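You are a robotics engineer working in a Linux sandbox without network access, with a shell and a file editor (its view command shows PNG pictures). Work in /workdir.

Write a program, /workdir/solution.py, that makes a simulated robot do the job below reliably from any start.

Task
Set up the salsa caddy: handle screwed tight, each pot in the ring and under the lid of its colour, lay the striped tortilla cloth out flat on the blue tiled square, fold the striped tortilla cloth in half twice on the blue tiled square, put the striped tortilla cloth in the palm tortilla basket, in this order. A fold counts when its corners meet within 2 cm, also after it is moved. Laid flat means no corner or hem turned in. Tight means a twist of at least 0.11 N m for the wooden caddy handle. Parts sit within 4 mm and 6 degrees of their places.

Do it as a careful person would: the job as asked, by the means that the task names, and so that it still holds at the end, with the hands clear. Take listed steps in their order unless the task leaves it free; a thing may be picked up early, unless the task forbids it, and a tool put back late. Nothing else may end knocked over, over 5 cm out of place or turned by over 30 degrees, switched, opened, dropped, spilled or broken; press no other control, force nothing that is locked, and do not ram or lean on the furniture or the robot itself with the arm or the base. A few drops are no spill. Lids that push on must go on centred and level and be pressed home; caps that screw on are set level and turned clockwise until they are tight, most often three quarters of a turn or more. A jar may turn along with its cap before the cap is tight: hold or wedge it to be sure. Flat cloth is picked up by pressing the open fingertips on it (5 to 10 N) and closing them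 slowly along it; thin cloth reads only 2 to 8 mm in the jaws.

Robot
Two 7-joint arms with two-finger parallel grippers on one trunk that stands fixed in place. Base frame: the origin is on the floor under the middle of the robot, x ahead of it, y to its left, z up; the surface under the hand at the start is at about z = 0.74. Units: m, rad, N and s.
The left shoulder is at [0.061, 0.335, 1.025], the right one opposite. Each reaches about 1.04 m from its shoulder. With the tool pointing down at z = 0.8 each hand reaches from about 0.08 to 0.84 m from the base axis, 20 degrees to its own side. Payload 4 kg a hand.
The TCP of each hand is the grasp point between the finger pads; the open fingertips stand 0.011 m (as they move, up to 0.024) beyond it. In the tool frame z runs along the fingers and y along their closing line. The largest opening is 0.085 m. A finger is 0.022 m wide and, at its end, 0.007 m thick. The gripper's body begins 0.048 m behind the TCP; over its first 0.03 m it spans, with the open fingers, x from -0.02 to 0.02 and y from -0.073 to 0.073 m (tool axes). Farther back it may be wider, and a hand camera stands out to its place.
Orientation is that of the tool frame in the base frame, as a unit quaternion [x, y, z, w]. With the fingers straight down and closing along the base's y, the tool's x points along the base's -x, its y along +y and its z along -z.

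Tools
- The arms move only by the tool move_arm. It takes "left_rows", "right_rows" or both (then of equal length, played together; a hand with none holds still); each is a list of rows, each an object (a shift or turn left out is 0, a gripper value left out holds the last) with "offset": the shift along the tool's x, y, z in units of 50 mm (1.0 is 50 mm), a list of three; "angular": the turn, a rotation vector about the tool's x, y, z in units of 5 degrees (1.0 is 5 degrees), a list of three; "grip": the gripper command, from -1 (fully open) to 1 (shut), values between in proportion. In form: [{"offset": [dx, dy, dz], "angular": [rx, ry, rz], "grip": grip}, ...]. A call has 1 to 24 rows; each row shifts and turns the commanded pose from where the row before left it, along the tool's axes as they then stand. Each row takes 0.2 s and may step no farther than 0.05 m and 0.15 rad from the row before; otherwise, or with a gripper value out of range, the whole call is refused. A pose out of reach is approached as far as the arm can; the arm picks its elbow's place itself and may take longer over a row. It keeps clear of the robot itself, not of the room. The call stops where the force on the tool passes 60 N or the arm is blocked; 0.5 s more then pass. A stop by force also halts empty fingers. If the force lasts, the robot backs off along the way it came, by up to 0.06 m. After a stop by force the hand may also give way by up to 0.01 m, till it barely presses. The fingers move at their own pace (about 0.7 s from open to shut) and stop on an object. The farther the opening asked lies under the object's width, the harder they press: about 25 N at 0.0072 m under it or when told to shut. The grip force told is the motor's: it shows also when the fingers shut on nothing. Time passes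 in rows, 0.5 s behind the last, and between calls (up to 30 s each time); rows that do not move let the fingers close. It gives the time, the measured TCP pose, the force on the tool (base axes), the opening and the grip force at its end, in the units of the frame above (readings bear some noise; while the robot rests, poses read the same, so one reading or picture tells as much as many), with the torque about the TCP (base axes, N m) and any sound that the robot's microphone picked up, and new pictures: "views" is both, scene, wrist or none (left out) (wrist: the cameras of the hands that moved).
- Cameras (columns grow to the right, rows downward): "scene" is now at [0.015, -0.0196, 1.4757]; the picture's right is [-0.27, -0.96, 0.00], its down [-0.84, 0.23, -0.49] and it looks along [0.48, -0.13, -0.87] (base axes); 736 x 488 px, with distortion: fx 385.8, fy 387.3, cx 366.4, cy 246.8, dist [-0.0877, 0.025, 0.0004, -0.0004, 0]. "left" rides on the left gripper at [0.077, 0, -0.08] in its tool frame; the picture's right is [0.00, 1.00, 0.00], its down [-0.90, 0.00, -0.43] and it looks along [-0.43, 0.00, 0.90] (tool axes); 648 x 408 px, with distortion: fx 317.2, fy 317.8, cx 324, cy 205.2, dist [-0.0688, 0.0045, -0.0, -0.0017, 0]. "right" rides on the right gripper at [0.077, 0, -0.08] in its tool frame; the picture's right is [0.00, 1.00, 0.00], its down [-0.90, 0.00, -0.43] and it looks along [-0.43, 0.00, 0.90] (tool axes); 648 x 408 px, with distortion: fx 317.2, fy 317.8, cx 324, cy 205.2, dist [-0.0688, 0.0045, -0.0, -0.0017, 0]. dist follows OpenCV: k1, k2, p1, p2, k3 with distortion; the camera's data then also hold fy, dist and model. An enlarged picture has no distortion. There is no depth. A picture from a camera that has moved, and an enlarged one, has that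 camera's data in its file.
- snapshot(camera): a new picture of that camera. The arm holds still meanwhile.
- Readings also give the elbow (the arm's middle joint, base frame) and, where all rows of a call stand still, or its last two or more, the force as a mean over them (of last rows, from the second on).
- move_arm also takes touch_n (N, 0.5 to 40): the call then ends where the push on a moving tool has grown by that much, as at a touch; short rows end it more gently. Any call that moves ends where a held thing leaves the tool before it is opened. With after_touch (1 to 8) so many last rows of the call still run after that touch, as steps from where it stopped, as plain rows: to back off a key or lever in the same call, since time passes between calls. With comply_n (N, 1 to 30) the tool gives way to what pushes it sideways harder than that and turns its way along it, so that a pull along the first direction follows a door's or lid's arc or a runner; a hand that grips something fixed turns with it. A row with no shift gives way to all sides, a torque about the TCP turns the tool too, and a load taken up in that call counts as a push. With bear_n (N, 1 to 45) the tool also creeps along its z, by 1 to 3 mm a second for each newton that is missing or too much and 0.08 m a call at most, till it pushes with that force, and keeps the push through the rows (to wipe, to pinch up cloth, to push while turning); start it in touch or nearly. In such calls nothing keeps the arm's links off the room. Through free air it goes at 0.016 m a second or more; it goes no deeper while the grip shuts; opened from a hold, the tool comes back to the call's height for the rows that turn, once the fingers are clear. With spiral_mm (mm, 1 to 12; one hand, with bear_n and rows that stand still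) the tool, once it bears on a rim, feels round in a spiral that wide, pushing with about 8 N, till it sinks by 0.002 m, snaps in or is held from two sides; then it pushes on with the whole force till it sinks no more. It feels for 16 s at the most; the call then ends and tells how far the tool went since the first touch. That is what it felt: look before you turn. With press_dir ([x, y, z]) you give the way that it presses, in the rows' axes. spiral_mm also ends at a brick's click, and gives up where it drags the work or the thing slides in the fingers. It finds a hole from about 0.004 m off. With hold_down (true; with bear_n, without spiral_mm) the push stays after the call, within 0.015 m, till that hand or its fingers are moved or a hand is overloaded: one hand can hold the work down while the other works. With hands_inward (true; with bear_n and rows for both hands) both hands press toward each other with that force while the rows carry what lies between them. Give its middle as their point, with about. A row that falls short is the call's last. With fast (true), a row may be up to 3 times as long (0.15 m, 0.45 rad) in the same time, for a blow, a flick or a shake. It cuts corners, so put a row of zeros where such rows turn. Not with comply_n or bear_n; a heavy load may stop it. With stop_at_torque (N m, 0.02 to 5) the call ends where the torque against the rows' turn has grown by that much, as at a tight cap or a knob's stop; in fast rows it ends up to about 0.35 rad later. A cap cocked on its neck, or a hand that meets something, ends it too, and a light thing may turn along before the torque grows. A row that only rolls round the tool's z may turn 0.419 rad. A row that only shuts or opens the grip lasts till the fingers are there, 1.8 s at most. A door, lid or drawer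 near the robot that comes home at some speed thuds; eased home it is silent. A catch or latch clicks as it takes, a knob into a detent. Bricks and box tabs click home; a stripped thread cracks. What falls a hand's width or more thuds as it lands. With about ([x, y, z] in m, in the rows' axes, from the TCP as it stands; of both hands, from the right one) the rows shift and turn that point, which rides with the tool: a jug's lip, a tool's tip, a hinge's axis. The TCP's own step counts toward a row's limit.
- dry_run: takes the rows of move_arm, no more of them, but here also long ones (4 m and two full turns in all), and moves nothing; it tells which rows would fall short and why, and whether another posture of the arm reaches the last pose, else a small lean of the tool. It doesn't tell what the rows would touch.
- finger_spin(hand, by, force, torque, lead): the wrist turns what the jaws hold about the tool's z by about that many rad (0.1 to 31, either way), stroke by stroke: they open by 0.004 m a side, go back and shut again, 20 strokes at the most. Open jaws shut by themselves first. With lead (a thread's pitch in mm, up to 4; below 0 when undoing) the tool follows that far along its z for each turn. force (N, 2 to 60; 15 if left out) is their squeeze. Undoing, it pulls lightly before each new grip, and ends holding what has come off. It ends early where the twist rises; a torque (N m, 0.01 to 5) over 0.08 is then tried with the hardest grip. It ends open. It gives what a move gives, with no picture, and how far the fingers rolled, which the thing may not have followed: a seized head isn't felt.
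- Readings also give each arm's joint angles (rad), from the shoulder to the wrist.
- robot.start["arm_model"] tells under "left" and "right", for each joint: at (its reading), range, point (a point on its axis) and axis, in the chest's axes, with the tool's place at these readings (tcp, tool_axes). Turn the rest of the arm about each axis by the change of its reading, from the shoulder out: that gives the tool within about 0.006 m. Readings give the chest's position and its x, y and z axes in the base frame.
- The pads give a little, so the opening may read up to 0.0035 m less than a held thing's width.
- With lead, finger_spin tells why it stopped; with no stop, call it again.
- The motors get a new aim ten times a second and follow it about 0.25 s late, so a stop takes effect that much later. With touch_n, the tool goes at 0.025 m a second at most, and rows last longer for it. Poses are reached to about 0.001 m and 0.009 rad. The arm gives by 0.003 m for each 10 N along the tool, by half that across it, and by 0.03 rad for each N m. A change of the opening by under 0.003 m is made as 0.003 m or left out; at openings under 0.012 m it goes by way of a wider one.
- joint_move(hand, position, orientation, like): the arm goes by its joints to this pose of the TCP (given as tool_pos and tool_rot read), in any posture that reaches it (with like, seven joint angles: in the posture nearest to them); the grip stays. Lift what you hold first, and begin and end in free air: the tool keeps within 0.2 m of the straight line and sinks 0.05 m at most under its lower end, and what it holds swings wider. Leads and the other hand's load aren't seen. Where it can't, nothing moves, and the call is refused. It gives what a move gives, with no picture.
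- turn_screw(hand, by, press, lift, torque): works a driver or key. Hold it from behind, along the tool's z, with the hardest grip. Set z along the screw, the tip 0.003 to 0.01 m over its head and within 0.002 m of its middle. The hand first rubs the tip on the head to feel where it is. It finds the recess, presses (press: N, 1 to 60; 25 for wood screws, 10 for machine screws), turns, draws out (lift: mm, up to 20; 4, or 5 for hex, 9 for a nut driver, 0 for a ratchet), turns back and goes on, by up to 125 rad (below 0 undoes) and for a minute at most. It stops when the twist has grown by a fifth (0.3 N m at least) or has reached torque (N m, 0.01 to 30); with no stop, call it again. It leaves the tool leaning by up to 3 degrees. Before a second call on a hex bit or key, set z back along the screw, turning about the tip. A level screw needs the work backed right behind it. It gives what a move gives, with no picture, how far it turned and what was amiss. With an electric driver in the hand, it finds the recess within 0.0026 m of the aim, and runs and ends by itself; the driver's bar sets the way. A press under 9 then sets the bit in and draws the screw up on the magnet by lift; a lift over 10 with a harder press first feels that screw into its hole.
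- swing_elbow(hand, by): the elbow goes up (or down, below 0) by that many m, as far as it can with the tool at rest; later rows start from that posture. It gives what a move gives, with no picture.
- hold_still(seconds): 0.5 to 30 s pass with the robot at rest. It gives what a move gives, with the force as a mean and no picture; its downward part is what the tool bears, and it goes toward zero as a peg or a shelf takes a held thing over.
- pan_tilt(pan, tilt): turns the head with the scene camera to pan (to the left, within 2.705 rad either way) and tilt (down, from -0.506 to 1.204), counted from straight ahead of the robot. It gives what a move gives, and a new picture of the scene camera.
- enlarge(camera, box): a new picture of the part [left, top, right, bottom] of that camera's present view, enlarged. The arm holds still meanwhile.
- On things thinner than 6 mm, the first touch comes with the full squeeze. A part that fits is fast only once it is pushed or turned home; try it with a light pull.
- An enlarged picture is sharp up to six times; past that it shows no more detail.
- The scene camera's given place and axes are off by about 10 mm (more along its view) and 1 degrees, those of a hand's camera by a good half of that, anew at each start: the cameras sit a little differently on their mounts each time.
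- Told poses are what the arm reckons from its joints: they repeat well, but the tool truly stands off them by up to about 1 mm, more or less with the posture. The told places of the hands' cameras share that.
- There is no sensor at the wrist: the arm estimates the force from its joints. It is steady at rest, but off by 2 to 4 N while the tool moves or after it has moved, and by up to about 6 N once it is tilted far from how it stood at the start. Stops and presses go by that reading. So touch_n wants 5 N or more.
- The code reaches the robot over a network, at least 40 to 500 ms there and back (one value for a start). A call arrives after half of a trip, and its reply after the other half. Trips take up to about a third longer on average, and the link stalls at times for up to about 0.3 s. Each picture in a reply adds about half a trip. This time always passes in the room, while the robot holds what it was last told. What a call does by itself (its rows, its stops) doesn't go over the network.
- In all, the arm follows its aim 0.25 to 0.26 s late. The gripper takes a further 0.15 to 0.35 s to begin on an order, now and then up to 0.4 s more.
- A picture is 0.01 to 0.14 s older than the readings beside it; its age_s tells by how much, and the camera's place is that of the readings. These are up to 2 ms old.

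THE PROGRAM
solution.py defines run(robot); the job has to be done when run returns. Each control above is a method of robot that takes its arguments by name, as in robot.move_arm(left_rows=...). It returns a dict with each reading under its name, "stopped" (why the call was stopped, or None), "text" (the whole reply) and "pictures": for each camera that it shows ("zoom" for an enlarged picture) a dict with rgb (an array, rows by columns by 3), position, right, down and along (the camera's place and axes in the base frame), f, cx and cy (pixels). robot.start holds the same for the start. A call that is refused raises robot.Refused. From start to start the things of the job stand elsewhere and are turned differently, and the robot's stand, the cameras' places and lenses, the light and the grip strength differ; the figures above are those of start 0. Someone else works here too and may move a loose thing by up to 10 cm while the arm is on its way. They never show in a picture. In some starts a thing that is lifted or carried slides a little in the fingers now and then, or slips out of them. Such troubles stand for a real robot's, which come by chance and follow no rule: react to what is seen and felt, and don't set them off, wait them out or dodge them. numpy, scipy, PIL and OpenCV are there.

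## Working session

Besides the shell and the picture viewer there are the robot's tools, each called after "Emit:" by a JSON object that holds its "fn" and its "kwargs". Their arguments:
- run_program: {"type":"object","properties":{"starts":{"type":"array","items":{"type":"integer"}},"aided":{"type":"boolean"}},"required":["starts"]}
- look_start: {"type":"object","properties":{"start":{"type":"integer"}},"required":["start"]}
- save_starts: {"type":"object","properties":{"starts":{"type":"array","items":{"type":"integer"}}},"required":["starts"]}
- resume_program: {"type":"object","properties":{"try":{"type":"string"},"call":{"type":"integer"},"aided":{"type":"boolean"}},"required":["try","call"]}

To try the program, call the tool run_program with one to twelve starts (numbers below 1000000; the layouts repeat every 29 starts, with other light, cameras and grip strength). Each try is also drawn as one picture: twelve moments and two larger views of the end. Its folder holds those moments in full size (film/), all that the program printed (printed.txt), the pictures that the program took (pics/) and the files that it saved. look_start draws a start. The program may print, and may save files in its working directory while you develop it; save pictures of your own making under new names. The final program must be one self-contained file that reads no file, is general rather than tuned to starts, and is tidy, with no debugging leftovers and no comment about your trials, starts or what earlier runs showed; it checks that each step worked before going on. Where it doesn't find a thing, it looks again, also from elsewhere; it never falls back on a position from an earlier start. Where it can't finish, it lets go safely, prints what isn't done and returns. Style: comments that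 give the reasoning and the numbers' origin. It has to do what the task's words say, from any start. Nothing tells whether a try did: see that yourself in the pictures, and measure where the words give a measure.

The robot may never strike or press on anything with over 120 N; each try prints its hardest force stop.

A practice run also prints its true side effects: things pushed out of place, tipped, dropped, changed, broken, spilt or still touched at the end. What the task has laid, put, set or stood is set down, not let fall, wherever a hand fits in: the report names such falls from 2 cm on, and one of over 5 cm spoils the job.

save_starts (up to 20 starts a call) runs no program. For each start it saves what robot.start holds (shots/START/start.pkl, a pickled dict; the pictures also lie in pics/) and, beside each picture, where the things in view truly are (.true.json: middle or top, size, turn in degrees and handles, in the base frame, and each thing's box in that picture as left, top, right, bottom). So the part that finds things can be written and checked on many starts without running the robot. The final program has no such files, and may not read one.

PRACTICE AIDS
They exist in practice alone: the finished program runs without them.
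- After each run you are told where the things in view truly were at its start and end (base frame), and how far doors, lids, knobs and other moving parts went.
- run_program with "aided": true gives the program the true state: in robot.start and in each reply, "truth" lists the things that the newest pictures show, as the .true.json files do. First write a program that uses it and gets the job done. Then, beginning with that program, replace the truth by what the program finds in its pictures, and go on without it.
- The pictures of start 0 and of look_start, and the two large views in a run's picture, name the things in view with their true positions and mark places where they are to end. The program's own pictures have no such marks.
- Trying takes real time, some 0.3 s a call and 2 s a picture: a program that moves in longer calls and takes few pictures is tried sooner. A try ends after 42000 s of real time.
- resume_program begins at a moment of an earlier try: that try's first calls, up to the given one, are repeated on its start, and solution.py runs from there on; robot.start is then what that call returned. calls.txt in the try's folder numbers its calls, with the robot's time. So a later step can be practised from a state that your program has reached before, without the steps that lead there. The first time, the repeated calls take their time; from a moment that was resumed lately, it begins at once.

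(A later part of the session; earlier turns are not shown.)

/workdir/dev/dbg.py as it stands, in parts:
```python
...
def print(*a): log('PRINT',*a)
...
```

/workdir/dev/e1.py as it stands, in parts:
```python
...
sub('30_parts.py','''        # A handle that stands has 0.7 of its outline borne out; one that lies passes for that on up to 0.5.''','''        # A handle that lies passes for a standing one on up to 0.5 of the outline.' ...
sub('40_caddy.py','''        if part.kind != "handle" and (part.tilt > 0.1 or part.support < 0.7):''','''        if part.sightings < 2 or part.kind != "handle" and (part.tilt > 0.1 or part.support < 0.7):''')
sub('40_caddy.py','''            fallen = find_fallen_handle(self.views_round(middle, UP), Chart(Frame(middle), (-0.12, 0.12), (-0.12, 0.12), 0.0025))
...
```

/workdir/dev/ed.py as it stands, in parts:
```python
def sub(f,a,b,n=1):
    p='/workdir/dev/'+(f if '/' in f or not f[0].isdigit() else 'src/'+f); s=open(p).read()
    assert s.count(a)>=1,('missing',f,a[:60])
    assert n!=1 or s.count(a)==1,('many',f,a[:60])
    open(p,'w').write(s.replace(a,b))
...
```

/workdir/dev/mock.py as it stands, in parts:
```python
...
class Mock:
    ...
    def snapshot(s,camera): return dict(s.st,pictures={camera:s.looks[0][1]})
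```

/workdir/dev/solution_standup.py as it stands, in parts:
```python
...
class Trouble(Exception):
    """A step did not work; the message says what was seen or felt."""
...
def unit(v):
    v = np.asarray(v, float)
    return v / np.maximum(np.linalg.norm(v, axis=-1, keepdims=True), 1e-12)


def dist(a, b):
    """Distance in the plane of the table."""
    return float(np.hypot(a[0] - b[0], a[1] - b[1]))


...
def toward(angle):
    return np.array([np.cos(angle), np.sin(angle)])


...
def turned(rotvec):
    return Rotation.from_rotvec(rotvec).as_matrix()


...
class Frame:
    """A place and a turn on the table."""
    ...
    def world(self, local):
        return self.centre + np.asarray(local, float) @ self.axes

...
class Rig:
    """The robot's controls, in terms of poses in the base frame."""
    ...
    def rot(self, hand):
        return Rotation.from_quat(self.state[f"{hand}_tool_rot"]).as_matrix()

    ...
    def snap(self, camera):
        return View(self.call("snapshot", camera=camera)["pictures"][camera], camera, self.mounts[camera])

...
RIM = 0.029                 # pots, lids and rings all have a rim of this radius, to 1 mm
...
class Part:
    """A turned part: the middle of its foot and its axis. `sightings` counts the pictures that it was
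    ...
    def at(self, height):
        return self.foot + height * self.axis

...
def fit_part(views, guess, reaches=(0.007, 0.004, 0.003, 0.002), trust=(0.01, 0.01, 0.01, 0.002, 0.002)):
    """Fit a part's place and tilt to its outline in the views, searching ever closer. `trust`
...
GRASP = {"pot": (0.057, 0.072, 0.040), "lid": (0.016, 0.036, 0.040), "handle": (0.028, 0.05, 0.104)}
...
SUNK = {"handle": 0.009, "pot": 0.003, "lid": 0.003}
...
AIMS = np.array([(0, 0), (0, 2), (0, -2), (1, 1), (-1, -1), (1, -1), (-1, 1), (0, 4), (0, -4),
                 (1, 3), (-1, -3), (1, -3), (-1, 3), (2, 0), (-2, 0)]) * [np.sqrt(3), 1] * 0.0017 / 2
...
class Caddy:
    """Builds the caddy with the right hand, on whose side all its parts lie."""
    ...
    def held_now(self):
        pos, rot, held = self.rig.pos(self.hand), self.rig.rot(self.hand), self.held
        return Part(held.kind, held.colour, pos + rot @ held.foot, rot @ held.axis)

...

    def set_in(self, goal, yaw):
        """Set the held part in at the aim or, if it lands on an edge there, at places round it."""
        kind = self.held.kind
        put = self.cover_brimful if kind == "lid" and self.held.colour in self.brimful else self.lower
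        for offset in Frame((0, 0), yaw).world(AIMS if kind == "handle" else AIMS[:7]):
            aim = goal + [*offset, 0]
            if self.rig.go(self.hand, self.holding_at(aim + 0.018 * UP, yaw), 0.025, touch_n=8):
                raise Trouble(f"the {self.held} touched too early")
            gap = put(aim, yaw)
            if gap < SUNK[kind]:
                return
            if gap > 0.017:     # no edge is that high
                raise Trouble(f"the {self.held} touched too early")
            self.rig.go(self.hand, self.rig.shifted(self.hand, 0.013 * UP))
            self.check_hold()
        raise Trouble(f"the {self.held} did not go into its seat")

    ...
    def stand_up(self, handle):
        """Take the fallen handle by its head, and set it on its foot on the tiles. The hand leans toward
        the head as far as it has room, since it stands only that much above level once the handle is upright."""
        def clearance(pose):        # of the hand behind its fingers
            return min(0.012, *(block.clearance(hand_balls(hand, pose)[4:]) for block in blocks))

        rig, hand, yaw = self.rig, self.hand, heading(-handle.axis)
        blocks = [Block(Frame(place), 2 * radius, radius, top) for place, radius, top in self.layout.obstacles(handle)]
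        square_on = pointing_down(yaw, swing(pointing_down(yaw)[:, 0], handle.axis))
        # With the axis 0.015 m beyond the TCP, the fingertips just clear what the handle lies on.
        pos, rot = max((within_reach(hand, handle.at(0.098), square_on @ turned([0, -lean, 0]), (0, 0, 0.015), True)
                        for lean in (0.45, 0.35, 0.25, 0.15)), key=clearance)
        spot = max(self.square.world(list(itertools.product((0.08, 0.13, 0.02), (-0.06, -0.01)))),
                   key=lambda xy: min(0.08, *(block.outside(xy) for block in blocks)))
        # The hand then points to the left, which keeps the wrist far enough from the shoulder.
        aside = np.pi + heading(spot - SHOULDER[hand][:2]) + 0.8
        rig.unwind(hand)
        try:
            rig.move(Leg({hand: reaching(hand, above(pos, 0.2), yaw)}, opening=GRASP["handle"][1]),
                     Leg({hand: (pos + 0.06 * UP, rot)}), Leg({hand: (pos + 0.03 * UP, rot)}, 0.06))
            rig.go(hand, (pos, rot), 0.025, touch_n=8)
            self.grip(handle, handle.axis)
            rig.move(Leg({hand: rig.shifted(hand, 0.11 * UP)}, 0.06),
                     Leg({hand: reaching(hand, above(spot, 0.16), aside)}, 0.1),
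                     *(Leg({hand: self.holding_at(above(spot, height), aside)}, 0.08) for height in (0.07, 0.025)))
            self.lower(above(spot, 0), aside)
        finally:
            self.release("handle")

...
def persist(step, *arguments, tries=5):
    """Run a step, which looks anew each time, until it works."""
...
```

View /tmp/a.png

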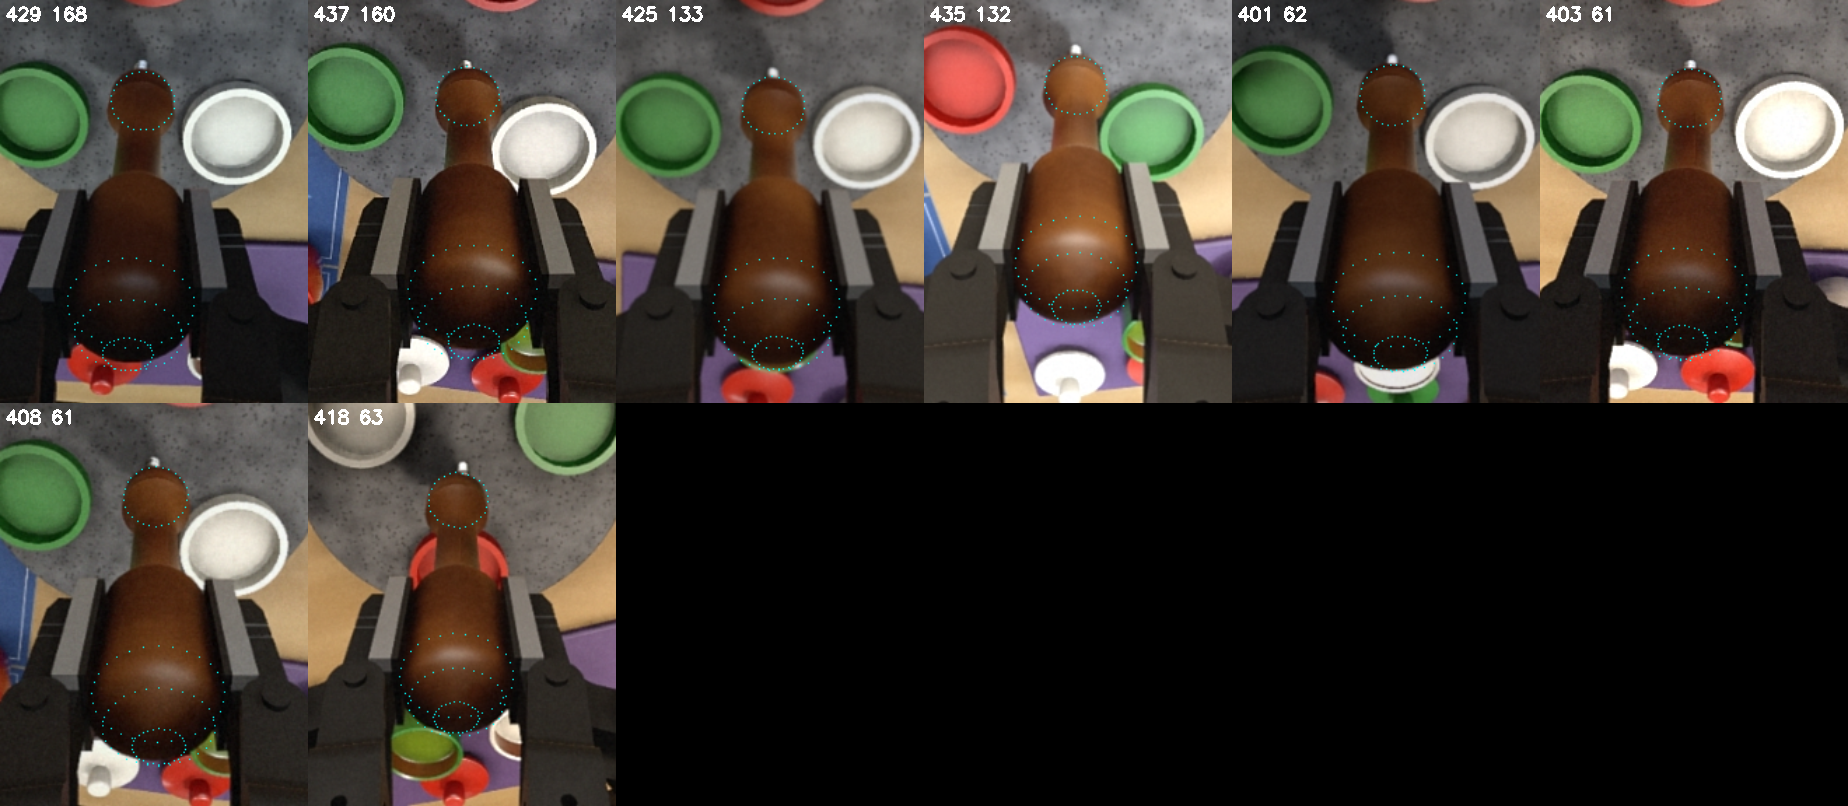

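```bash
cd /workdir/dev; cp -r src src_138; cat > e3.py <<'E'
from ed import *
sub('40_caddy.py','''        spot = max(self.square.world(list(itertools''','''        fingers = [handle.at(0.098) + side * 0.03 * rot[:, 1] for side in (-1, 1)]
        if any(dist(finger, part.foot) < RIM + 0.012 for finger in fingers
               for part in self.layout.loose.values() if part.kind == "pot"):
            raise Trouble("the handle lies too close to a pot for a finger to get between them")
        spot = max(self.square.world(list(itertools''')
sub('40_caddy.py','''    def set_in(self, goal, yaw):
''','''    def sighted_swing(self):
        """By what angle a new picture shows the handle swung between the pads from how it is thought
        to sit. The hand's camera looks straight at its foot."""
        view, held, across = self.rig.snap(self.hand), self.held_now(), self.rig.rot(self.hand)[:, 0]
        length = GRASP["handle"][2]
        guesses = (Part(held.kind, held.colour, held.foot + angle * length * across, unit(held.axis - angle * across))
                   for angle in (0, -0.08, 0.08, -0.16, 0.16))
        seen = max((fit_part([view], guess, trust=(0.01, 0.01, 1, 0.002, 0.002)) for guess in guesses),
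                   key=lambda fit: fit.support)
        return (seen.foot - held.foot) @ across / length if seen.support > 0.6 else 0.0

    def set_in(self, goal, yaw):
''')
sub('40_caddy.py','''        for offset in Frame((0, 0), yaw).world(AIMS if''','''        bias = self.sighted_swing() if kind == "handle" else 0.0
        for offset in Frame((0, 0), yaw).world(AIMS if''')
sub('40_caddy.py','''            if gap < SUNK[kind]:
                return
''','''            swung = self.sighted_swing() - bias if kind == "handle" else 0.0
            if gap < SUNK[kind] and abs(swung) < 0.08:      # to sink beside the stud, it must swing by 0.13 rad
                return
            turn = turned([0, swung, 0])
            self.held.foot, self.held.axis = turn @ self.held.foot, turn @ self.held.axis
''')
E
python3 e3.py; cp tail_test.py tail_tip.py; cat > tail_test.py <<'E'


_run = run


def run(robot):
    if "truth" not in robot.start:
        return _run(robot)
    rig = Rig(robot)
    caddy = Caddy(rig, persist(find_workplace, rig))
    rng = np.random.default_rng(int(caddy.square.centre[0] * 1e7))
    set_in, lower, sighted = caddy.set_in, caddy.lower, caddy.sighted_swing

    def truth():
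        t = robot.snapshot(camera="right").get("truth")
        t = t.values() if isinstance(t, dict) else t
        return [x.get("centre") for x in t if "handle" in str(x.get("name")) or "base" in str(x.get("name"))]

    def my_set_in(goal, yaw):
        error = 0.002 * toward(rng.uniform(0, 6.28))
        print("goal", goal.round(4), "added", (error * 1e3).round(1), truth())
        set_in(goal + [*error, 0], yaw)

    def my_lower(*a):
        gap = lower(*a)
        print("gap %.1f" % (gap * 1e3), end=" ")
        return gap

    def my_sighted():
        s = sighted()
        print("swing %.1f (held %.1f);" % (s * 104, caddy.held.foot[0] * 1e3), end=" ")
        return s
    caddy.set_in, caddy.lower, caddy.sighted_swing = my_set_in, my_lower, my_sighted
    caddy.tighten = lambda: None
    with contextlib.suppress(Trouble):
        persist(caddy.mount_handle, tries=1)
        print("MOUNTED")
E
python3 clean.py; cp ../solution.py solution_standup.py; cat tail_test.py >> ../solution.py; python3 -m py_compile ../solution.py; grep -n "def turned" -A3 src/00_head.py
```

```text
63:def turned(rotvec):
64-    return Rotation.from_rotvec(rotvec).as_matrix()
65-
66-
```

Emit:
{"fn": "run_program", "kwargs": {"starts": [429,437,401,441,442,443,444,445], "aided": true}}

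```text
start 429: the program ran to its end; ended at 115 s after 71 calls; force stops 0; side effects: none; picture: runs/139_start429/film.png
truly, at the start (base frame, m): stone caddy base middle [0.585, -0.27, 0.756], turned -90.0 degrees; red salsa pot middle [0.39, -0.034, 0.761], turned -132.0 degrees; red pot lid middle [0.335, -0.264, 0.763], turned -87.0 degrees; green salsa pot middle [0.44, -0.249, 0.769], turned -95.0 degrees; green pot lid middle [0.313, -0.463, 0.76], turned 16.0 degrees; white cream pot middle [0.397, -0.348, 0.769], turned 179.0 degrees; white pot lid middle [0.322, -0.161, 0.763], turned -110.0 degrees; wooden caddy handle middle [0.413, -0.415, 0.81], turned -87.0 degrees; striped tortilla cloth middle [0.644, 0.389, 0.757], its own corners [[0.764, 0.423, 0.741], [0.701, 0.443, 0.744], [0.588, 0.327, 0.741], [0.72, 0.376, 0.78]], 24% lying open; blue tiled square top [0.465, 0.03, 0.74], turned 90.0 degrees; tortilla basket top [0.385, 0.358, 0.745], turned -86.0 degrees; palm tortilla basket middle [0.385, 0.358, 0.76], turned -86.0 degrees; purple prep board middle [0.377, -0.297, 0.744], turned -87.0 degrees; caddy leaflet middle [0.836, 0.079, 0.873], turned -88.0 degrees
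truly, at the end (base frame, m): stone caddy base middle [0.585, -0.27, 0.756], turned -90.0 degrees; red salsa pot middle [0.39, -0.034, 0.761], turned -132.0 degrees; red pot lid middle [0.335, -0.264, 0.763], turned -87.0 degrees; green salsa pot middle [0.44, -0.249, 0.769], turned -95.0 degrees; green pot lid middle [0.313, -0.463, 0.76], turned 16.0 degrees; white cream pot middle [0.397, -0.348, 0.769], turned 179.0 degrees; white pot lid middle [0.322, -0.161, 0.763], turned -110.0 degrees; wooden caddy handle middle [0.585, -0.27, 0.825], turned -67.0 degrees; striped tortilla cloth middle [0.644, 0.389, 0.757], its own corners [[0.764, 0.423, 0.741], [0.701, 0.443, 0.744], [0.588, 0.327, 0.741], [0.72, 0.376, 0.78]], 24% lying open; blue tiled square top [0.465, 0.03, 0.74], turned 90.0 degrees; tortilla basket top [0.385, 0.358, 0.745], turned -86.0 degrees; palm tortilla basket middle [0.385, 0.358, 0.76], turned -86.0 degrees; purple prep board middle [0.377, -0.297, 0.744], turned -87.0 degrees; caddy leaflet middle [0.836, 0.079, 0.873], turned -88.0 degrees
goal [ 0.5847 -0.2703  0.758 ] added [1.3 1.6] [[0.585, -0.27, 0.756], [0.585, -0.271, 0.862]]
swing -0.7 (held -0.6); gap 14.5 swing -2.2 (held -0.6); gap 5.5 swing -1.0 (held -2.0); MOUNTED

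start 437: the program ran to its end; ended at 119 s after 67 calls; force stops 0; side effects: none; picture: runs/139_start437/film.png
truly, at the start (base frame, m): stone caddy base middle [0.68, -0.2, 0.756], turned -94.0 degrees; red salsa pot middle [0.507, -0.11, 0.761], turned -75.0 degrees; red pot lid middle [0.435, -0.289, 0.763], turned -90.0 degrees; green salsa pot middle [0.515, -0.289, 0.769], turned -90.0 degrees; green pot lid middle [0.425, -0.444, 0.763], turned 145.0 degrees; white cream pot middle [0.515, -0.367, 0.769], turned -90.0 degrees; white pot lid middle [0.435, -0.211, 0.763], turned -90.0 degrees; wooden caddy handle middle [0.505, -0.445, 0.81], turned -90.0 degrees; striped tortilla cloth middle [0.771, 0.461, 0.759], its own corners [[0.881, 0.42, 0.748], [0.832, 0.488, 0.741], [0.751, 0.454, 0.775], [0.818, 0.415, 0.77]], 18% lying open; blue tiled square top [0.565, 0.03, 0.74], turned 90.0 degrees; tortilla basket top [0.481, 0.368, 0.745], turned -86.0 degrees; purple prep board middle [0.475, -0.325, 0.744], turned -90.0 degrees; palm tortilla basket middle [0.481, 0.368, 0.76], turned -86.0 degrees
truly, at the end (base frame, m): stone caddy base middle [0.68, -0.2, 0.756], turned -94.0 degrees; red salsa pot middle [0.507, -0.11, 0.761], turned -75.0 degrees; red pot lid middle [0.435, -0.289, 0.763], turned -90.0 degrees; green salsa pot middle [0.515, -0.289, 0.769], turned -90.0 degrees; green pot lid middle [0.425, -0.444, 0.763], turned 145.0 degrees; white cream pot middle [0.515, -0.367, 0.769], turned -90.0 degrees; white pot lid middle [0.435, -0.211, 0.763], turned -90.0 degrees; wooden caddy handle middle [0.68, -0.2, 0.825], turned -65.0 degrees; striped tortilla cloth middle [0.771, 0.461, 0.759], its own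 corners [[0.881, 0.42, 0.748], [0.832, 0.488, 0.741], [0.751, 0.454, 0.775], [0.818, 0.415, 0.77]], 18% lying open; blue tiled square top [0.565, 0.03, 0.74], turned 90.0 degrees; tortilla basket top [0.481, 0.368, 0.745], turned -86.0 degrees; palm tortilla basket middle [0.481, 0.368, 0.76], turned -86.0 degrees; purple prep board middle [0.475, -0.325, 0.744], turned -90.0 degrees; caddy leaflet middle [0.96, -0.07, 0.873], turned -100.0 degrees
goal [ 0.6798 -0.2008  0.758 ] added [-0.1  2. ] [[0.68, -0.2, 0.756], [0.679, -0.202, 0.862]]
swing -0.4 (held -0.0); gap 5.7 swing -1.0 (held -0.0); MOUNTED

start 401: the program ran to its end; ended at 204 s after 116 calls; force stops 0; side effects: none; picture: runs/139_start401/film.png
truly, at the start (base frame, m): stone caddy base middle [0.603, -0.378, 0.756], turned -107.0 degrees; red salsa pot middle [0.461, -0.173, 0.765], turned 123.0 degrees; red pot lid middle [0.323, -0.286, 0.763], turned -90.0 degrees; green salsa pot middle [0.274, -0.446, 0.767], turned -102.0 degrees; green pot lid middle [0.322, -0.364, 0.763], turned -90.0 degrees; white cream pot middle [0.402, -0.365, 0.769], turned -90.0 degrees; white pot lid middle [0.323, -0.208, 0.763], turned -90.0 degrees; wooden caddy handle middle [0.392, -0.443, 0.81], turned -90.0 degrees; striped tortilla cloth middle [0.652, 0.429, 0.758], its own corners [[0.774, 0.419, 0.741], [0.714, 0.461, 0.747], [0.612, 0.415, 0.741], [0.701, 0.394, 0.767]], 20% lying open; blue tiled square top [0.465, 0.03, 0.74], turned 90.0 degrees; tortilla basket top [0.385, 0.345, 0.745], turned -89.0 degrees; palm tortilla basket middle [0.385, 0.345, 0.76], turned -89.0 degrees; purple prep board middle [0.362, -0.322, 0.744], turned -90.0 degrees; caddy leaflet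 middle [0.848, 0.004, 0.873], turned -97.0 degrees
truly, at the end (base frame, m): stone caddy base middle [0.603, -0.378, 0.756], turned -107.0 degrees; red salsa pot middle [0.461, -0.173, 0.765], turned 123.0 degrees; red pot lid middle [0.323, -0.286, 0.763], turned -90.0 degrees; green salsa pot middle [0.274, -0.446, 0.767], turned -101.0 degrees; green pot lid middle [0.322, -0.364, 0.763], turned -90.0 degrees; white cream pot middle [0.402, -0.365, 0.769], turned -90.0 degrees; white pot lid middle [0.323, -0.208, 0.763], turned -90.0 degrees; wooden caddy handle middle [0.391, -0.44, 0.81], turned -90.0 degrees; striped tortilla cloth middle [0.652, 0.429, 0.758], its own corners [[0.774, 0.419, 0.741], [0.714, 0.461, 0.747], [0.612, 0.415, 0.741], [0.701, 0.394, 0.767]], 20% lying open; blue tiled square top [0.465, 0.03, 0.74], turned 90.0 degrees; tortilla basket top [0.385, 0.345, 0.745], turned -89.0 degrees; purple prep board middle [0.362, -0.322, 0.744], turned -90.0 degrees; palm tortilla basket middle [0.385, 0.345, 0.76], turned -89.0 degrees
goal [ 0.6034 -0.376   0.758 ] added [-2.   0.4] [[0.603, -0.378, 0.756], [0.603, -0.378, 0.865]]
swing -0.7 (held -0.5); gap 13.8 swing -1.1 (held -0.5); gap 13.7 swing -1.7 (held -0.9); gap 13.8 swing -1.7 (held -1.9); gap 13.8 swing -1.3 (held -2.8); gap 13.5 swing -0.6 (held -3.5); gap 13.6 swing -2.2 (held -3.4); gap 13.2 swing -0.9 (held -4.8); gap 13.3 swing -1.1 (held -5.0); gap 13.5 swing -0.9 (held -5.4); gap 13.3 swing -1.6 (held -5.7); gap 13.2 swing -1.4 (held -6.5); gap 13.4 swing -0.8 (held -7.3); gap 13.1 swing -1.2 (held -7.3); gap 13.4 swing -1.4 (held -7.8); gap 12.2 swing -0.8 (held -8.5); gap 7.3 mount_handle: the brown handle did not go into its seat

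start 441: the program ran to its end; ended at 132 s after 76 calls; force stops 0; side effects: none; picture: runs/139_start441/film.png
truly, at the start (base frame, m): stone caddy base middle [0.603, -0.3, 0.756], turned -169.0 degrees; red salsa pot middle [0.396, -0.087, 0.761], turned 53.0 degrees; red pot lid middle [0.329, -0.331, 0.763], turned -89.0 degrees; green salsa pot middle [0.41, -0.37, 0.769], turned 140.0 degrees; green pot lid middle [0.308, -0.41, 0.763], turned 105.0 degrees; white cream pot middle [0.292, -0.492, 0.769], turned 97.0 degrees; white pot lid middle [0.328, -0.253, 0.763], turned -89.0 degrees; wooden caddy handle middle [0.4, -0.486, 0.81], turned -89.0 degrees; striped tortilla cloth middle [0.677, 0.38, 0.754], its own corners [[0.802, 0.398, 0.741], [0.739, 0.427, 0.741], [0.614, 0.321, 0.741], [0.711, 0.312, 0.74]], 26% lying open; blue tiled square top [0.465, -0.02, 0.74], turned 90.0 degrees; tortilla basket top [0.398, 0.31, 0.745], turned -89.0 degrees; palm tortilla basket middle [0.398, 0.31, 0.76], turned -89.0 degrees; purple prep board middle [0.369, -0.366, 0.744], turned -89.0 degrees; caddy leaflet middle [0.869, -0.139, 0.873], turned -98.0 degrees
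truly, at the end (base frame, m): stone caddy base middle [0.603, -0.3, 0.756], turned -169.0 degrees; red salsa pot middle [0.396, -0.087, 0.761], turned 53.0 degrees; red pot lid middle [0.329, -0.331, 0.763], turned -89.0 degrees; green salsa pot middle [0.41, -0.37, 0.769], turned 140.0 degrees; green pot lid middle [0.308, -0.41, 0.763], turned 105.0 degrees; white cream pot middle [0.292, -0.492, 0.769], turned 97.0 degrees; white pot lid middle [0.328, -0.253, 0.763], turned -89.0 degrees; wooden caddy handle middle [0.603, -0.3, 0.825], turned -62.0 degrees; striped tortilla cloth middle [0.677, 0.38, 0.754], its own corners [[0.802, 0.398, 0.741], [0.739, 0.427, 0.741], [0.614, 0.321, 0.741], [0.711, 0.312, 0.74]], 26% lying open; blue tiled square top [0.465, -0.02, 0.74], turned 90.0 degrees; tortilla basket top [0.398, 0.31, 0.745], turned -89.0 degrees; palm tortilla basket middle [0.398, 0.31, 0.76], turned -89.0 degrees; purple prep board middle [0.369, -0.366, 0.744], turned -89.0 degrees; caddy leaflet middle [0.869, -0.139, 0.873], turned -98.0 degrees
goal [ 0.6037 -0.3002  0.758 ] added [-1.2 -1.6] [[0.603, -0.3, 0.756], [0.603, -0.3, 0.864]]
swing -0.9 (held -0.9); gap 14.1 swing -0.8 (held -0.9); gap 14.2 swing -1.3 (held -0.8); gap 5.4 swing -1.0 (held -1.1); MOUNTED

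start 442: the program ran to its end; ended at 174 s after 115 calls; force stops 0; side effects: none; picture: runs/139_start442/film.png
truly, at the start (base frame, m): stone caddy base middle [0.635, -0.27, 0.756], turned -90.0 degrees; red salsa pot middle [0.478, -0.111, 0.765], turned 63.0 degrees; red pot lid middle [0.382, -0.251, 0.763], turned -88.0 degrees; green salsa pot middle [0.485, -0.252, 0.769], turned 15.0 degrees; green pot lid middle [0.362, -0.364, 0.763], turned -2.0 degrees; white cream pot middle [0.465, -0.326, 0.769], turned -88.0 degrees; white pot lid middle [0.379, -0.173, 0.763], turned -88.0 degrees; wooden caddy handle middle [0.458, -0.405, 0.81], turned -88.0 degrees; striped tortilla cloth middle [0.751, 0.426, 0.755], its own corners [[0.87, 0.377, 0.759], [0.821, 0.457, 0.742], [0.704, 0.438, 0.754], [0.786, 0.361, 0.741]], 26% lying open; blue tiled square top [0.515, 0.03, 0.74], turned 90.0 degrees; tortilla basket top [0.425, 0.353, 0.745], turned -88.0 degrees; purple prep board middle [0.423, -0.286, 0.744], turned -88.0 degrees; palm tortilla basket middle [0.425, 0.353, 0.76], turned -88.0 degrees
truly, at the end (base frame, m): stone caddy base middle [0.635, -0.27, 0.756], turned -90.0 degrees; red salsa pot middle [0.478, -0.111, 0.765], turned 63.0 degrees; red pot lid middle [0.382, -0.251, 0.763], turned -88.0 degrees; green salsa pot middle [0.485, -0.252, 0.769], turned 15.0 degrees; green pot lid middle [0.362, -0.364, 0.763], turned -2.0 degrees; white cream pot middle [0.465, -0.326, 0.769], turned -88.0 degrees; white pot lid middle [0.379, -0.173, 0.763], turned -88.0 degrees; wooden caddy handle middle [0.635, -0.27, 0.825], turned -73.0 degrees; striped tortilla cloth middle [0.751, 0.426, 0.755], its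 own corners [[0.87, 0.377, 0.759], [0.821, 0.457, 0.742], [0.704, 0.438, 0.754], [0.786, 0.361, 0.741]], 26% lying open; blue tiled square top [0.515, 0.03, 0.74], turned 90.0 degrees; tortilla basket top [0.425, 0.353, 0.745], turned -88.0 degrees; palm tortilla basket middle [0.425, 0.353, 0.76], turned -88.0 degrees; purple prep board middle [0.423, -0.286, 0.744], turned -88.0 degrees; caddy leaflet middle [0.896, -0.019, 0.873], turned -96.0 degrees
goal [ 0.6344 -0.2699  0.758 ] added [-1.   1.7] [[0.635, -0.27, 0.756], [0.634, -0.271, 0.864]]
swing -0.4 (held 0.0); gap 14.3 swing -1.3 (held 0.0); gap 14.1 swing -1.1 (held -0.9); gap 14.1 swing -2.1 (held -1.6); gap 14.2 swing -1.8 (held -3.3); gap 13.8 swing -1.2 (held -4.8); gap 13.9 swing -2.4 (held -5.6); gap 13.5 swing -0.9 (held -7.6); gap 13.6 swing -1.0 (held -8.1); gap 13.6 swing -1.2 (held -8.8); gap 13.2 swing -0.5 (held -9.7); gap 13.5 swing -1.4 (held -9.8); gap 13.4 swing -1.2 (held -10.9); gap 4.1 swing 2.2 (held -11.7); MOUNTED

start 443: the program ran to its end; ended at 117 s after 67 calls; force stops 0; side effects: none; picture: runs/139_start443/film.png
truly, at the start (base frame, m): stone caddy base middle [0.637, -0.367, 0.756], turned -7.0 degrees; red salsa pot middle [0.423, -0.16, 0.766], turned 4.0 degrees; red pot lid middle [0.299, -0.345, 0.763], turned 1.0 degrees; green salsa pot middle [0.415, -0.289, 0.769], turned -90.0 degrees; green pot lid middle [0.327, -0.442, 0.763], turned 98.0 degrees; white cream pot middle [0.415, -0.367, 0.769], turned -90.0 degrees; white pot lid middle [0.335, -0.166, 0.761], turned -10.0 degrees; wooden caddy handle middle [0.405, -0.445, 0.81], turned -90.0 degrees; striped tortilla cloth middle [0.662, 0.361, 0.757], its own corners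 [[0.783, 0.338, 0.747], [0.729, 0.413, 0.741], [0.598, 0.288, 0.741], [0.707, 0.346, 0.761]], 24% lying open; blue tiled square top [0.465, 0.03, 0.74], turned 90.0 degrees; tortilla basket top [0.374, 0.336, 0.745], turned -92.0 degrees; purple prep board middle [0.375, -0.325, 0.744], turned -90.0 degrees; palm tortilla basket middle [0.374, 0.336, 0.76], turned -92.0 degrees; caddy leaflet middle [0.851, 0.068, 0.873], turned -84.0 degrees
truly, at the end (base frame, m): stone caddy base middle [0.637, -0.368, 0.756], turned -8.0 degrees; red salsa pot middle [0.423, -0.16, 0.766], turned 4.0 degrees; red pot lid middle [0.299, -0.345, 0.763], turned 1.0 degrees; green salsa pot middle [0.415, -0.289, 0.769], turned -90.0 degrees; green pot lid middle [0.327, -0.442, 0.763], turned 98.0 degrees; white cream pot middle [0.415, -0.367, 0.769], turned -90.0 degrees; white pot lid middle [0.335, -0.166, 0.761], turned -10.0 degrees; wooden caddy handle middle [0.637, -0.368, 0.825], turned -75.0 degrees; striped tortilla cloth middle [0.662, 0.361, 0.757], its own corners [[0.783, 0.338, 0.747], [0.729, 0.413, 0.741], [0.598, 0.288, 0.741], [0.707, 0.346, 0.761]], 24% lying open; blue tiled square top [0.465, 0.03, 0.74], turned 90.0 degrees; tortilla basket top [0.374, 0.336, 0.745], turned -92.0 degrees; palm tortilla basket middle [0.374, 0.336, 0.76], turned -92.0 degrees; purple prep board middle [0.375, -0.325, 0.744], turned -90.0 degrees; caddy leaflet middle [0.851, 0.068, 0.873], turned -84.0 degrees
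goal [ 0.6365 -0.3666  0.758 ] added [-1.6 -1.2] [[0.637, -0.367, 0.756], [0.636, -0.367, 0.864]]
swing 0.2 (held -0.6); gap 5.6 swing 1.0 (held -0.6); MOUNTED

start 444: the program ran to its end; ended at 152 s after 99 calls; force stops 0; side effects: none; picture: runs/139_start444/film.png
truly, at the start (base frame, m): stone caddy base middle [0.689, -0.219, 0.756], turned 89.0 degrees; red salsa pot middle [0.515, -0.211, 0.769], turned -90.0 degrees; red pot lid middle [0.437, -0.248, 0.763], turned -86.0 degrees; green salsa pot middle [0.515, -0.289, 0.769], turned -90.0 degrees; green pot lid middle [0.406, -0.4, 0.763], turned -44.0 degrees; white cream pot middle [0.497, -0.364, 0.769], turned -177.0 degrees; white pot lid middle [0.431, -0.109, 0.755], turned -148.0 degrees; wooden caddy handle middle [0.505, -0.445, 0.81], turned -90.0 degrees; striped tortilla cloth middle [0.774, 0.368, 0.757], its own corners [[0.893, 0.327, 0.741], [0.848, 0.385, 0.745], [0.715, 0.363, 0.741], [0.762, 0.285, 0.741]], 25% lying open; blue tiled square top [0.565, 0.03, 0.74], turned 90.0 degrees; tortilla basket top [0.498, 0.349, 0.745], turned -88.0 degrees; purple prep board middle [0.475, -0.325, 0.744], turned -90.0 degrees; palm tortilla basket middle [0.498, 0.349, 0.76], turned -88.0 degrees
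truly, at the end (base frame, m): stone caddy base middle [0.689, -0.219, 0.756], turned 89.0 degrees; red salsa pot middle [0.515, -0.211, 0.769], turned -90.0 degrees; red pot lid middle [0.437, -0.248, 0.763], turned -86.0 degrees; green salsa pot middle [0.515, -0.289, 0.769], turned -90.0 degrees; green pot lid middle [0.406, -0.4, 0.763], turned -44.0 degrees; white cream pot middle [0.497, -0.364, 0.769], turned -177.0 degrees; white pot lid middle [0.431, -0.109, 0.755], turned -148.0 degrees; wooden caddy handle middle [0.689, -0.219, 0.825], turned -65.0 degrees; striped tortilla cloth middle [0.774, 0.368, 0.757], its own corners [[0.893, 0.327, 0.741], [0.848, 0.385, 0.745], [0.715, 0.363, 0.741], [0.762, 0.285, 0.741]], 25% lying open; blue tiled square top [0.565, 0.03, 0.74], turned 90.0 degrees; tortilla basket top [0.498, 0.349, 0.745], turned -88.0 degrees; palm tortilla basket middle [0.498, 0.349, 0.76], turned -88.0 degrees; purple prep board middle [0.475, -0.325, 0.744], turned -90.0 degrees; caddy leaflet middle [0.963, -0.097, 0.873], turned -93.0 degrees
goal [ 0.6887 -0.2203  0.758 ] added [ 1.9 -0.6] [[0.689, -0.219, 0.756], [0.689, -0.22, 0.864]]
swing -1.1 (held 0.5); gap 14.0 swing -1.0 (held 0.5); gap 14.0 swing -1.5 (held 0.6); gap 13.1 swing -1.1 (held 0.2); gap 13.9 swing -1.1 (held 0.2); gap 13.7 swing -1.3 (held 0.2); gap 13.8 swing -0.9 (held 0.0); gap 13.8 swing -1.5 (held 0.2); gap 13.9 swing -0.7 (held -0.2); gap 4.8 swing -1.5 (held 0.2); MOUNTED

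start 445: the program ran to its end; ended at 156 s after 84 calls; force stops 0; side effects: none; picture: runs/139_start445/film.png
truly, at the start (base frame, m): stone caddy base middle [0.56, -0.316, 0.756], turned 8.0 degrees; red salsa pot middle [0.432, -0.148, 0.761], turned 47.0 degrees; red pot lid middle [0.29, -0.412, 0.763], turned -86.0 degrees; green salsa pot middle [0.37, -0.406, 0.769], turned -86.0 degrees; green pot lid middle [0.271, -0.554, 0.763], turned -158.0 degrees; white cream pot middle [0.39, -0.488, 0.769], turned -41.0 degrees; white pot lid middle [0.279, -0.292, 0.762], turned -8.0 degrees; wooden caddy handle middle [0.371, -0.562, 0.81], turned -86.0 degrees; striped tortilla cloth middle [0.598, 0.279, 0.758], its own corners [[0.713, 0.284, 0.743], [0.653, 0.317, 0.745], [0.547, 0.268, 0.741], [0.651, 0.256, 0.765]], 20% lying open; blue tiled square top [0.415, -0.07, 0.74], turned 90.0 degrees; tortilla basket top [0.351, 0.239, 0.745], turned -91.0 degrees; palm tortilla basket middle [0.351, 0.239, 0.76], turned -91.0 degrees; purple prep board middle [0.333, -0.445, 0.744], turned -86.0 degrees; red peg middle [0.31, -1.065, 0.748], turned -6.0 degrees; caddy leaflet middle [0.815, -0.189, 0.873], turned -81.0 degrees
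truly, at the end (base frame, m): stone caddy base middle [0.56, -0.316, 0.756], turned 8.0 degrees; red salsa pot middle [0.432, -0.148, 0.761], turned 47.0 degrees; red pot lid middle [0.29, -0.412, 0.763], turned -86.0 degrees; green salsa pot middle [0.37, -0.406, 0.769], turned -86.0 degrees; green pot lid middle [0.271, -0.554, 0.763], turned -158.0 degrees; white cream pot middle [0.39, -0.488, 0.769], turned -41.0 degrees; white pot lid middle [0.279, -0.292, 0.762], turned -8.0 degrees; wooden caddy handle middle [0.56, -0.316, 0.825], turned -46.0 degrees; striped tortilla cloth middle [0.598, 0.279, 0.758], its own corners [[0.713, 0.284, 0.743], [0.653, 0.317, 0.745], [0.547, 0.268, 0.741], [0.651, 0.256, 0.765]], 20% lying open; blue tiled square top [0.415, -0.07, 0.74], turned 90.0 degrees; tortilla basket top [0.351, 0.239, 0.745], turned -91.0 degrees; purple prep board middle [0.333, -0.445, 0.744], turned -86.0 degrees; palm tortilla basket middle [0.351, 0.239, 0.76], turned -91.0 degrees; caddy leaflet middle [0.815, -0.189, 0.873], turned -81.0 degrees
goal [ 0.5603 -0.3159  0.758 ] added [-1.4  1.4] [[0.56, -0.316, 0.756], [0.559, -0.316, 0.863]]
swing -1.3 (held -1.1); gap 13.9 swing -0.9 (held -1.1); gap 13.8 swing -1.9 (held -0.7); gap 13.8 swing -1.8 (held -1.2); gap 13.8 swing -1.4 (held -1.7); gap 4.8 swing -0.3 (held -1.7); MOUNTED
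```

```bash
cd /workdir/dev; cp solution_final.py ../solution.py
```

```text
(no output)
```

```bash
cd /workdir/dev; cat > e4.py <<'E'
from ed import *
sub('40_caddy.py','''            if gap > 0.017:     # no edge is that high
                raise Trouble(f"the {self.held} touched too early")
''','')
sub('40_caddy.py','''            swung = self.sighted_swing() - bias if kind == "handle" else 0.0
''','''            if gap > 0.017:     # no edge is that high
                raise Trouble(f"the {self.held} touched too early")
            # Each touch on the stud's top moves the handle's foot by up to 2 mm, which the next aim must allow for.
            swung = self.sighted_swing() - bias if kind == "handle" else 0.0
''')
E
python3 e4.py; grep -n "def set_in" -A26 src/40_caddy.py; cp tail_test.py tail_aim.py; cat > tail_test.py <<'E'


_run = run


def run(robot):
    import datetime
    began, call = datetime.datetime.utcnow(), Rig.call
    stop = datetime.datetime(2027, 1, 5, 8, 12)

    def capped(self, *a, **k):
        now = datetime.datetime.utcnow()
        if began < stop < now or (began.year < 2027 and (now - began).total_seconds() > 2400):
            raise RuntimeError("cut off by my own wall-clock cap")
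        return call(self, *a, **k)
    Rig.call = capped
    _run(robot)
E
grep -n "def call" -A14 src/20_motion.py; python3 clean.py; cp ../solution.py solution_standup.py; cp -r src src_140; cat tail_test.py >> ../solution.py; python3 -m py_compile ../solution.py
```

```text
239:    def set_in(self, goal, yaw):
240-        """Set the held part in at the aim or, if it lands on an edge there, at places round it."""
241-        kind = self.held.kind
242-        put = self.cover_brimful if kind == "lid" and self.held.colour in self.brimful else self.lower
243-        bias = self.sighted_swing() if kind == "handle" else 0.0
244-        for offset in Frame((0, 0), yaw).world(AIMS if kind == "handle" else AIMS[:7]):
245-            aim = goal + [*offset, 0]
246-            if self.rig.go(self.hand, self.holding_at(aim + 0.018 * UP, yaw), 0.025, touch_n=8):
247-                raise Trouble(f"the {self.held} touched too early")
248-            gap = put(aim, yaw)
249-            if gap > 0.017:     # no edge is that high
250-                raise Trouble(f"the {self.held} touched too early")
251-            # Each touch on the stud's top moves the handle's foot by up to 2 mm, which the next aim must allow for.
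252-            swung = self.sighted_swing() - bias if kind == "handle" else 0.0
253-            if gap < SUNK[kind] and abs(swung) < 0.08:      # to sink beside the stud, it must swing by 0.13 rad
254-                return
255-            turn = turned([0, swung, 0])
256-            self.held.foot, self.held.axis = turn @ self.held.foot, turn @ self.held.axis
257-            self.rig.go(self.hand, self.rig.shifted(self.hand, 0.013 * UP))
258-            self.check_hold()
259-        raise Trouble(f"the {self.held} did not go into its seat")
260-
261-    def tighten(self):
262-        """Spin the handle down its five turns of 1.25 mm thread, and prove the twist."""
263-        rig, hand = self.rig, self.hand
264-        _, opening, height = GRASP["handle"]
265-        pos = self.layout.handle.at(height)
71:    def call(self, control, **arguments):
72-        try:
73-            reply = getattr(self.robot, control)(**arguments)
74-        except self.robot.Refused as refusal:
75-            raise Trouble(f"{control} was refused: {refusal}") from None
76-        if "left_tool_pos" in reply:
77-            self.state = reply
78-        return reply
79-
80-    def pos(self, hand):
81-        return np.array(self.state[f"{hand}_tool_pos"])
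82-
83-    def rot(self, hand):
84-        return Rotation.from_quat(self.state[f"{hand}_tool_rot"]).as_matrix()
85-
```

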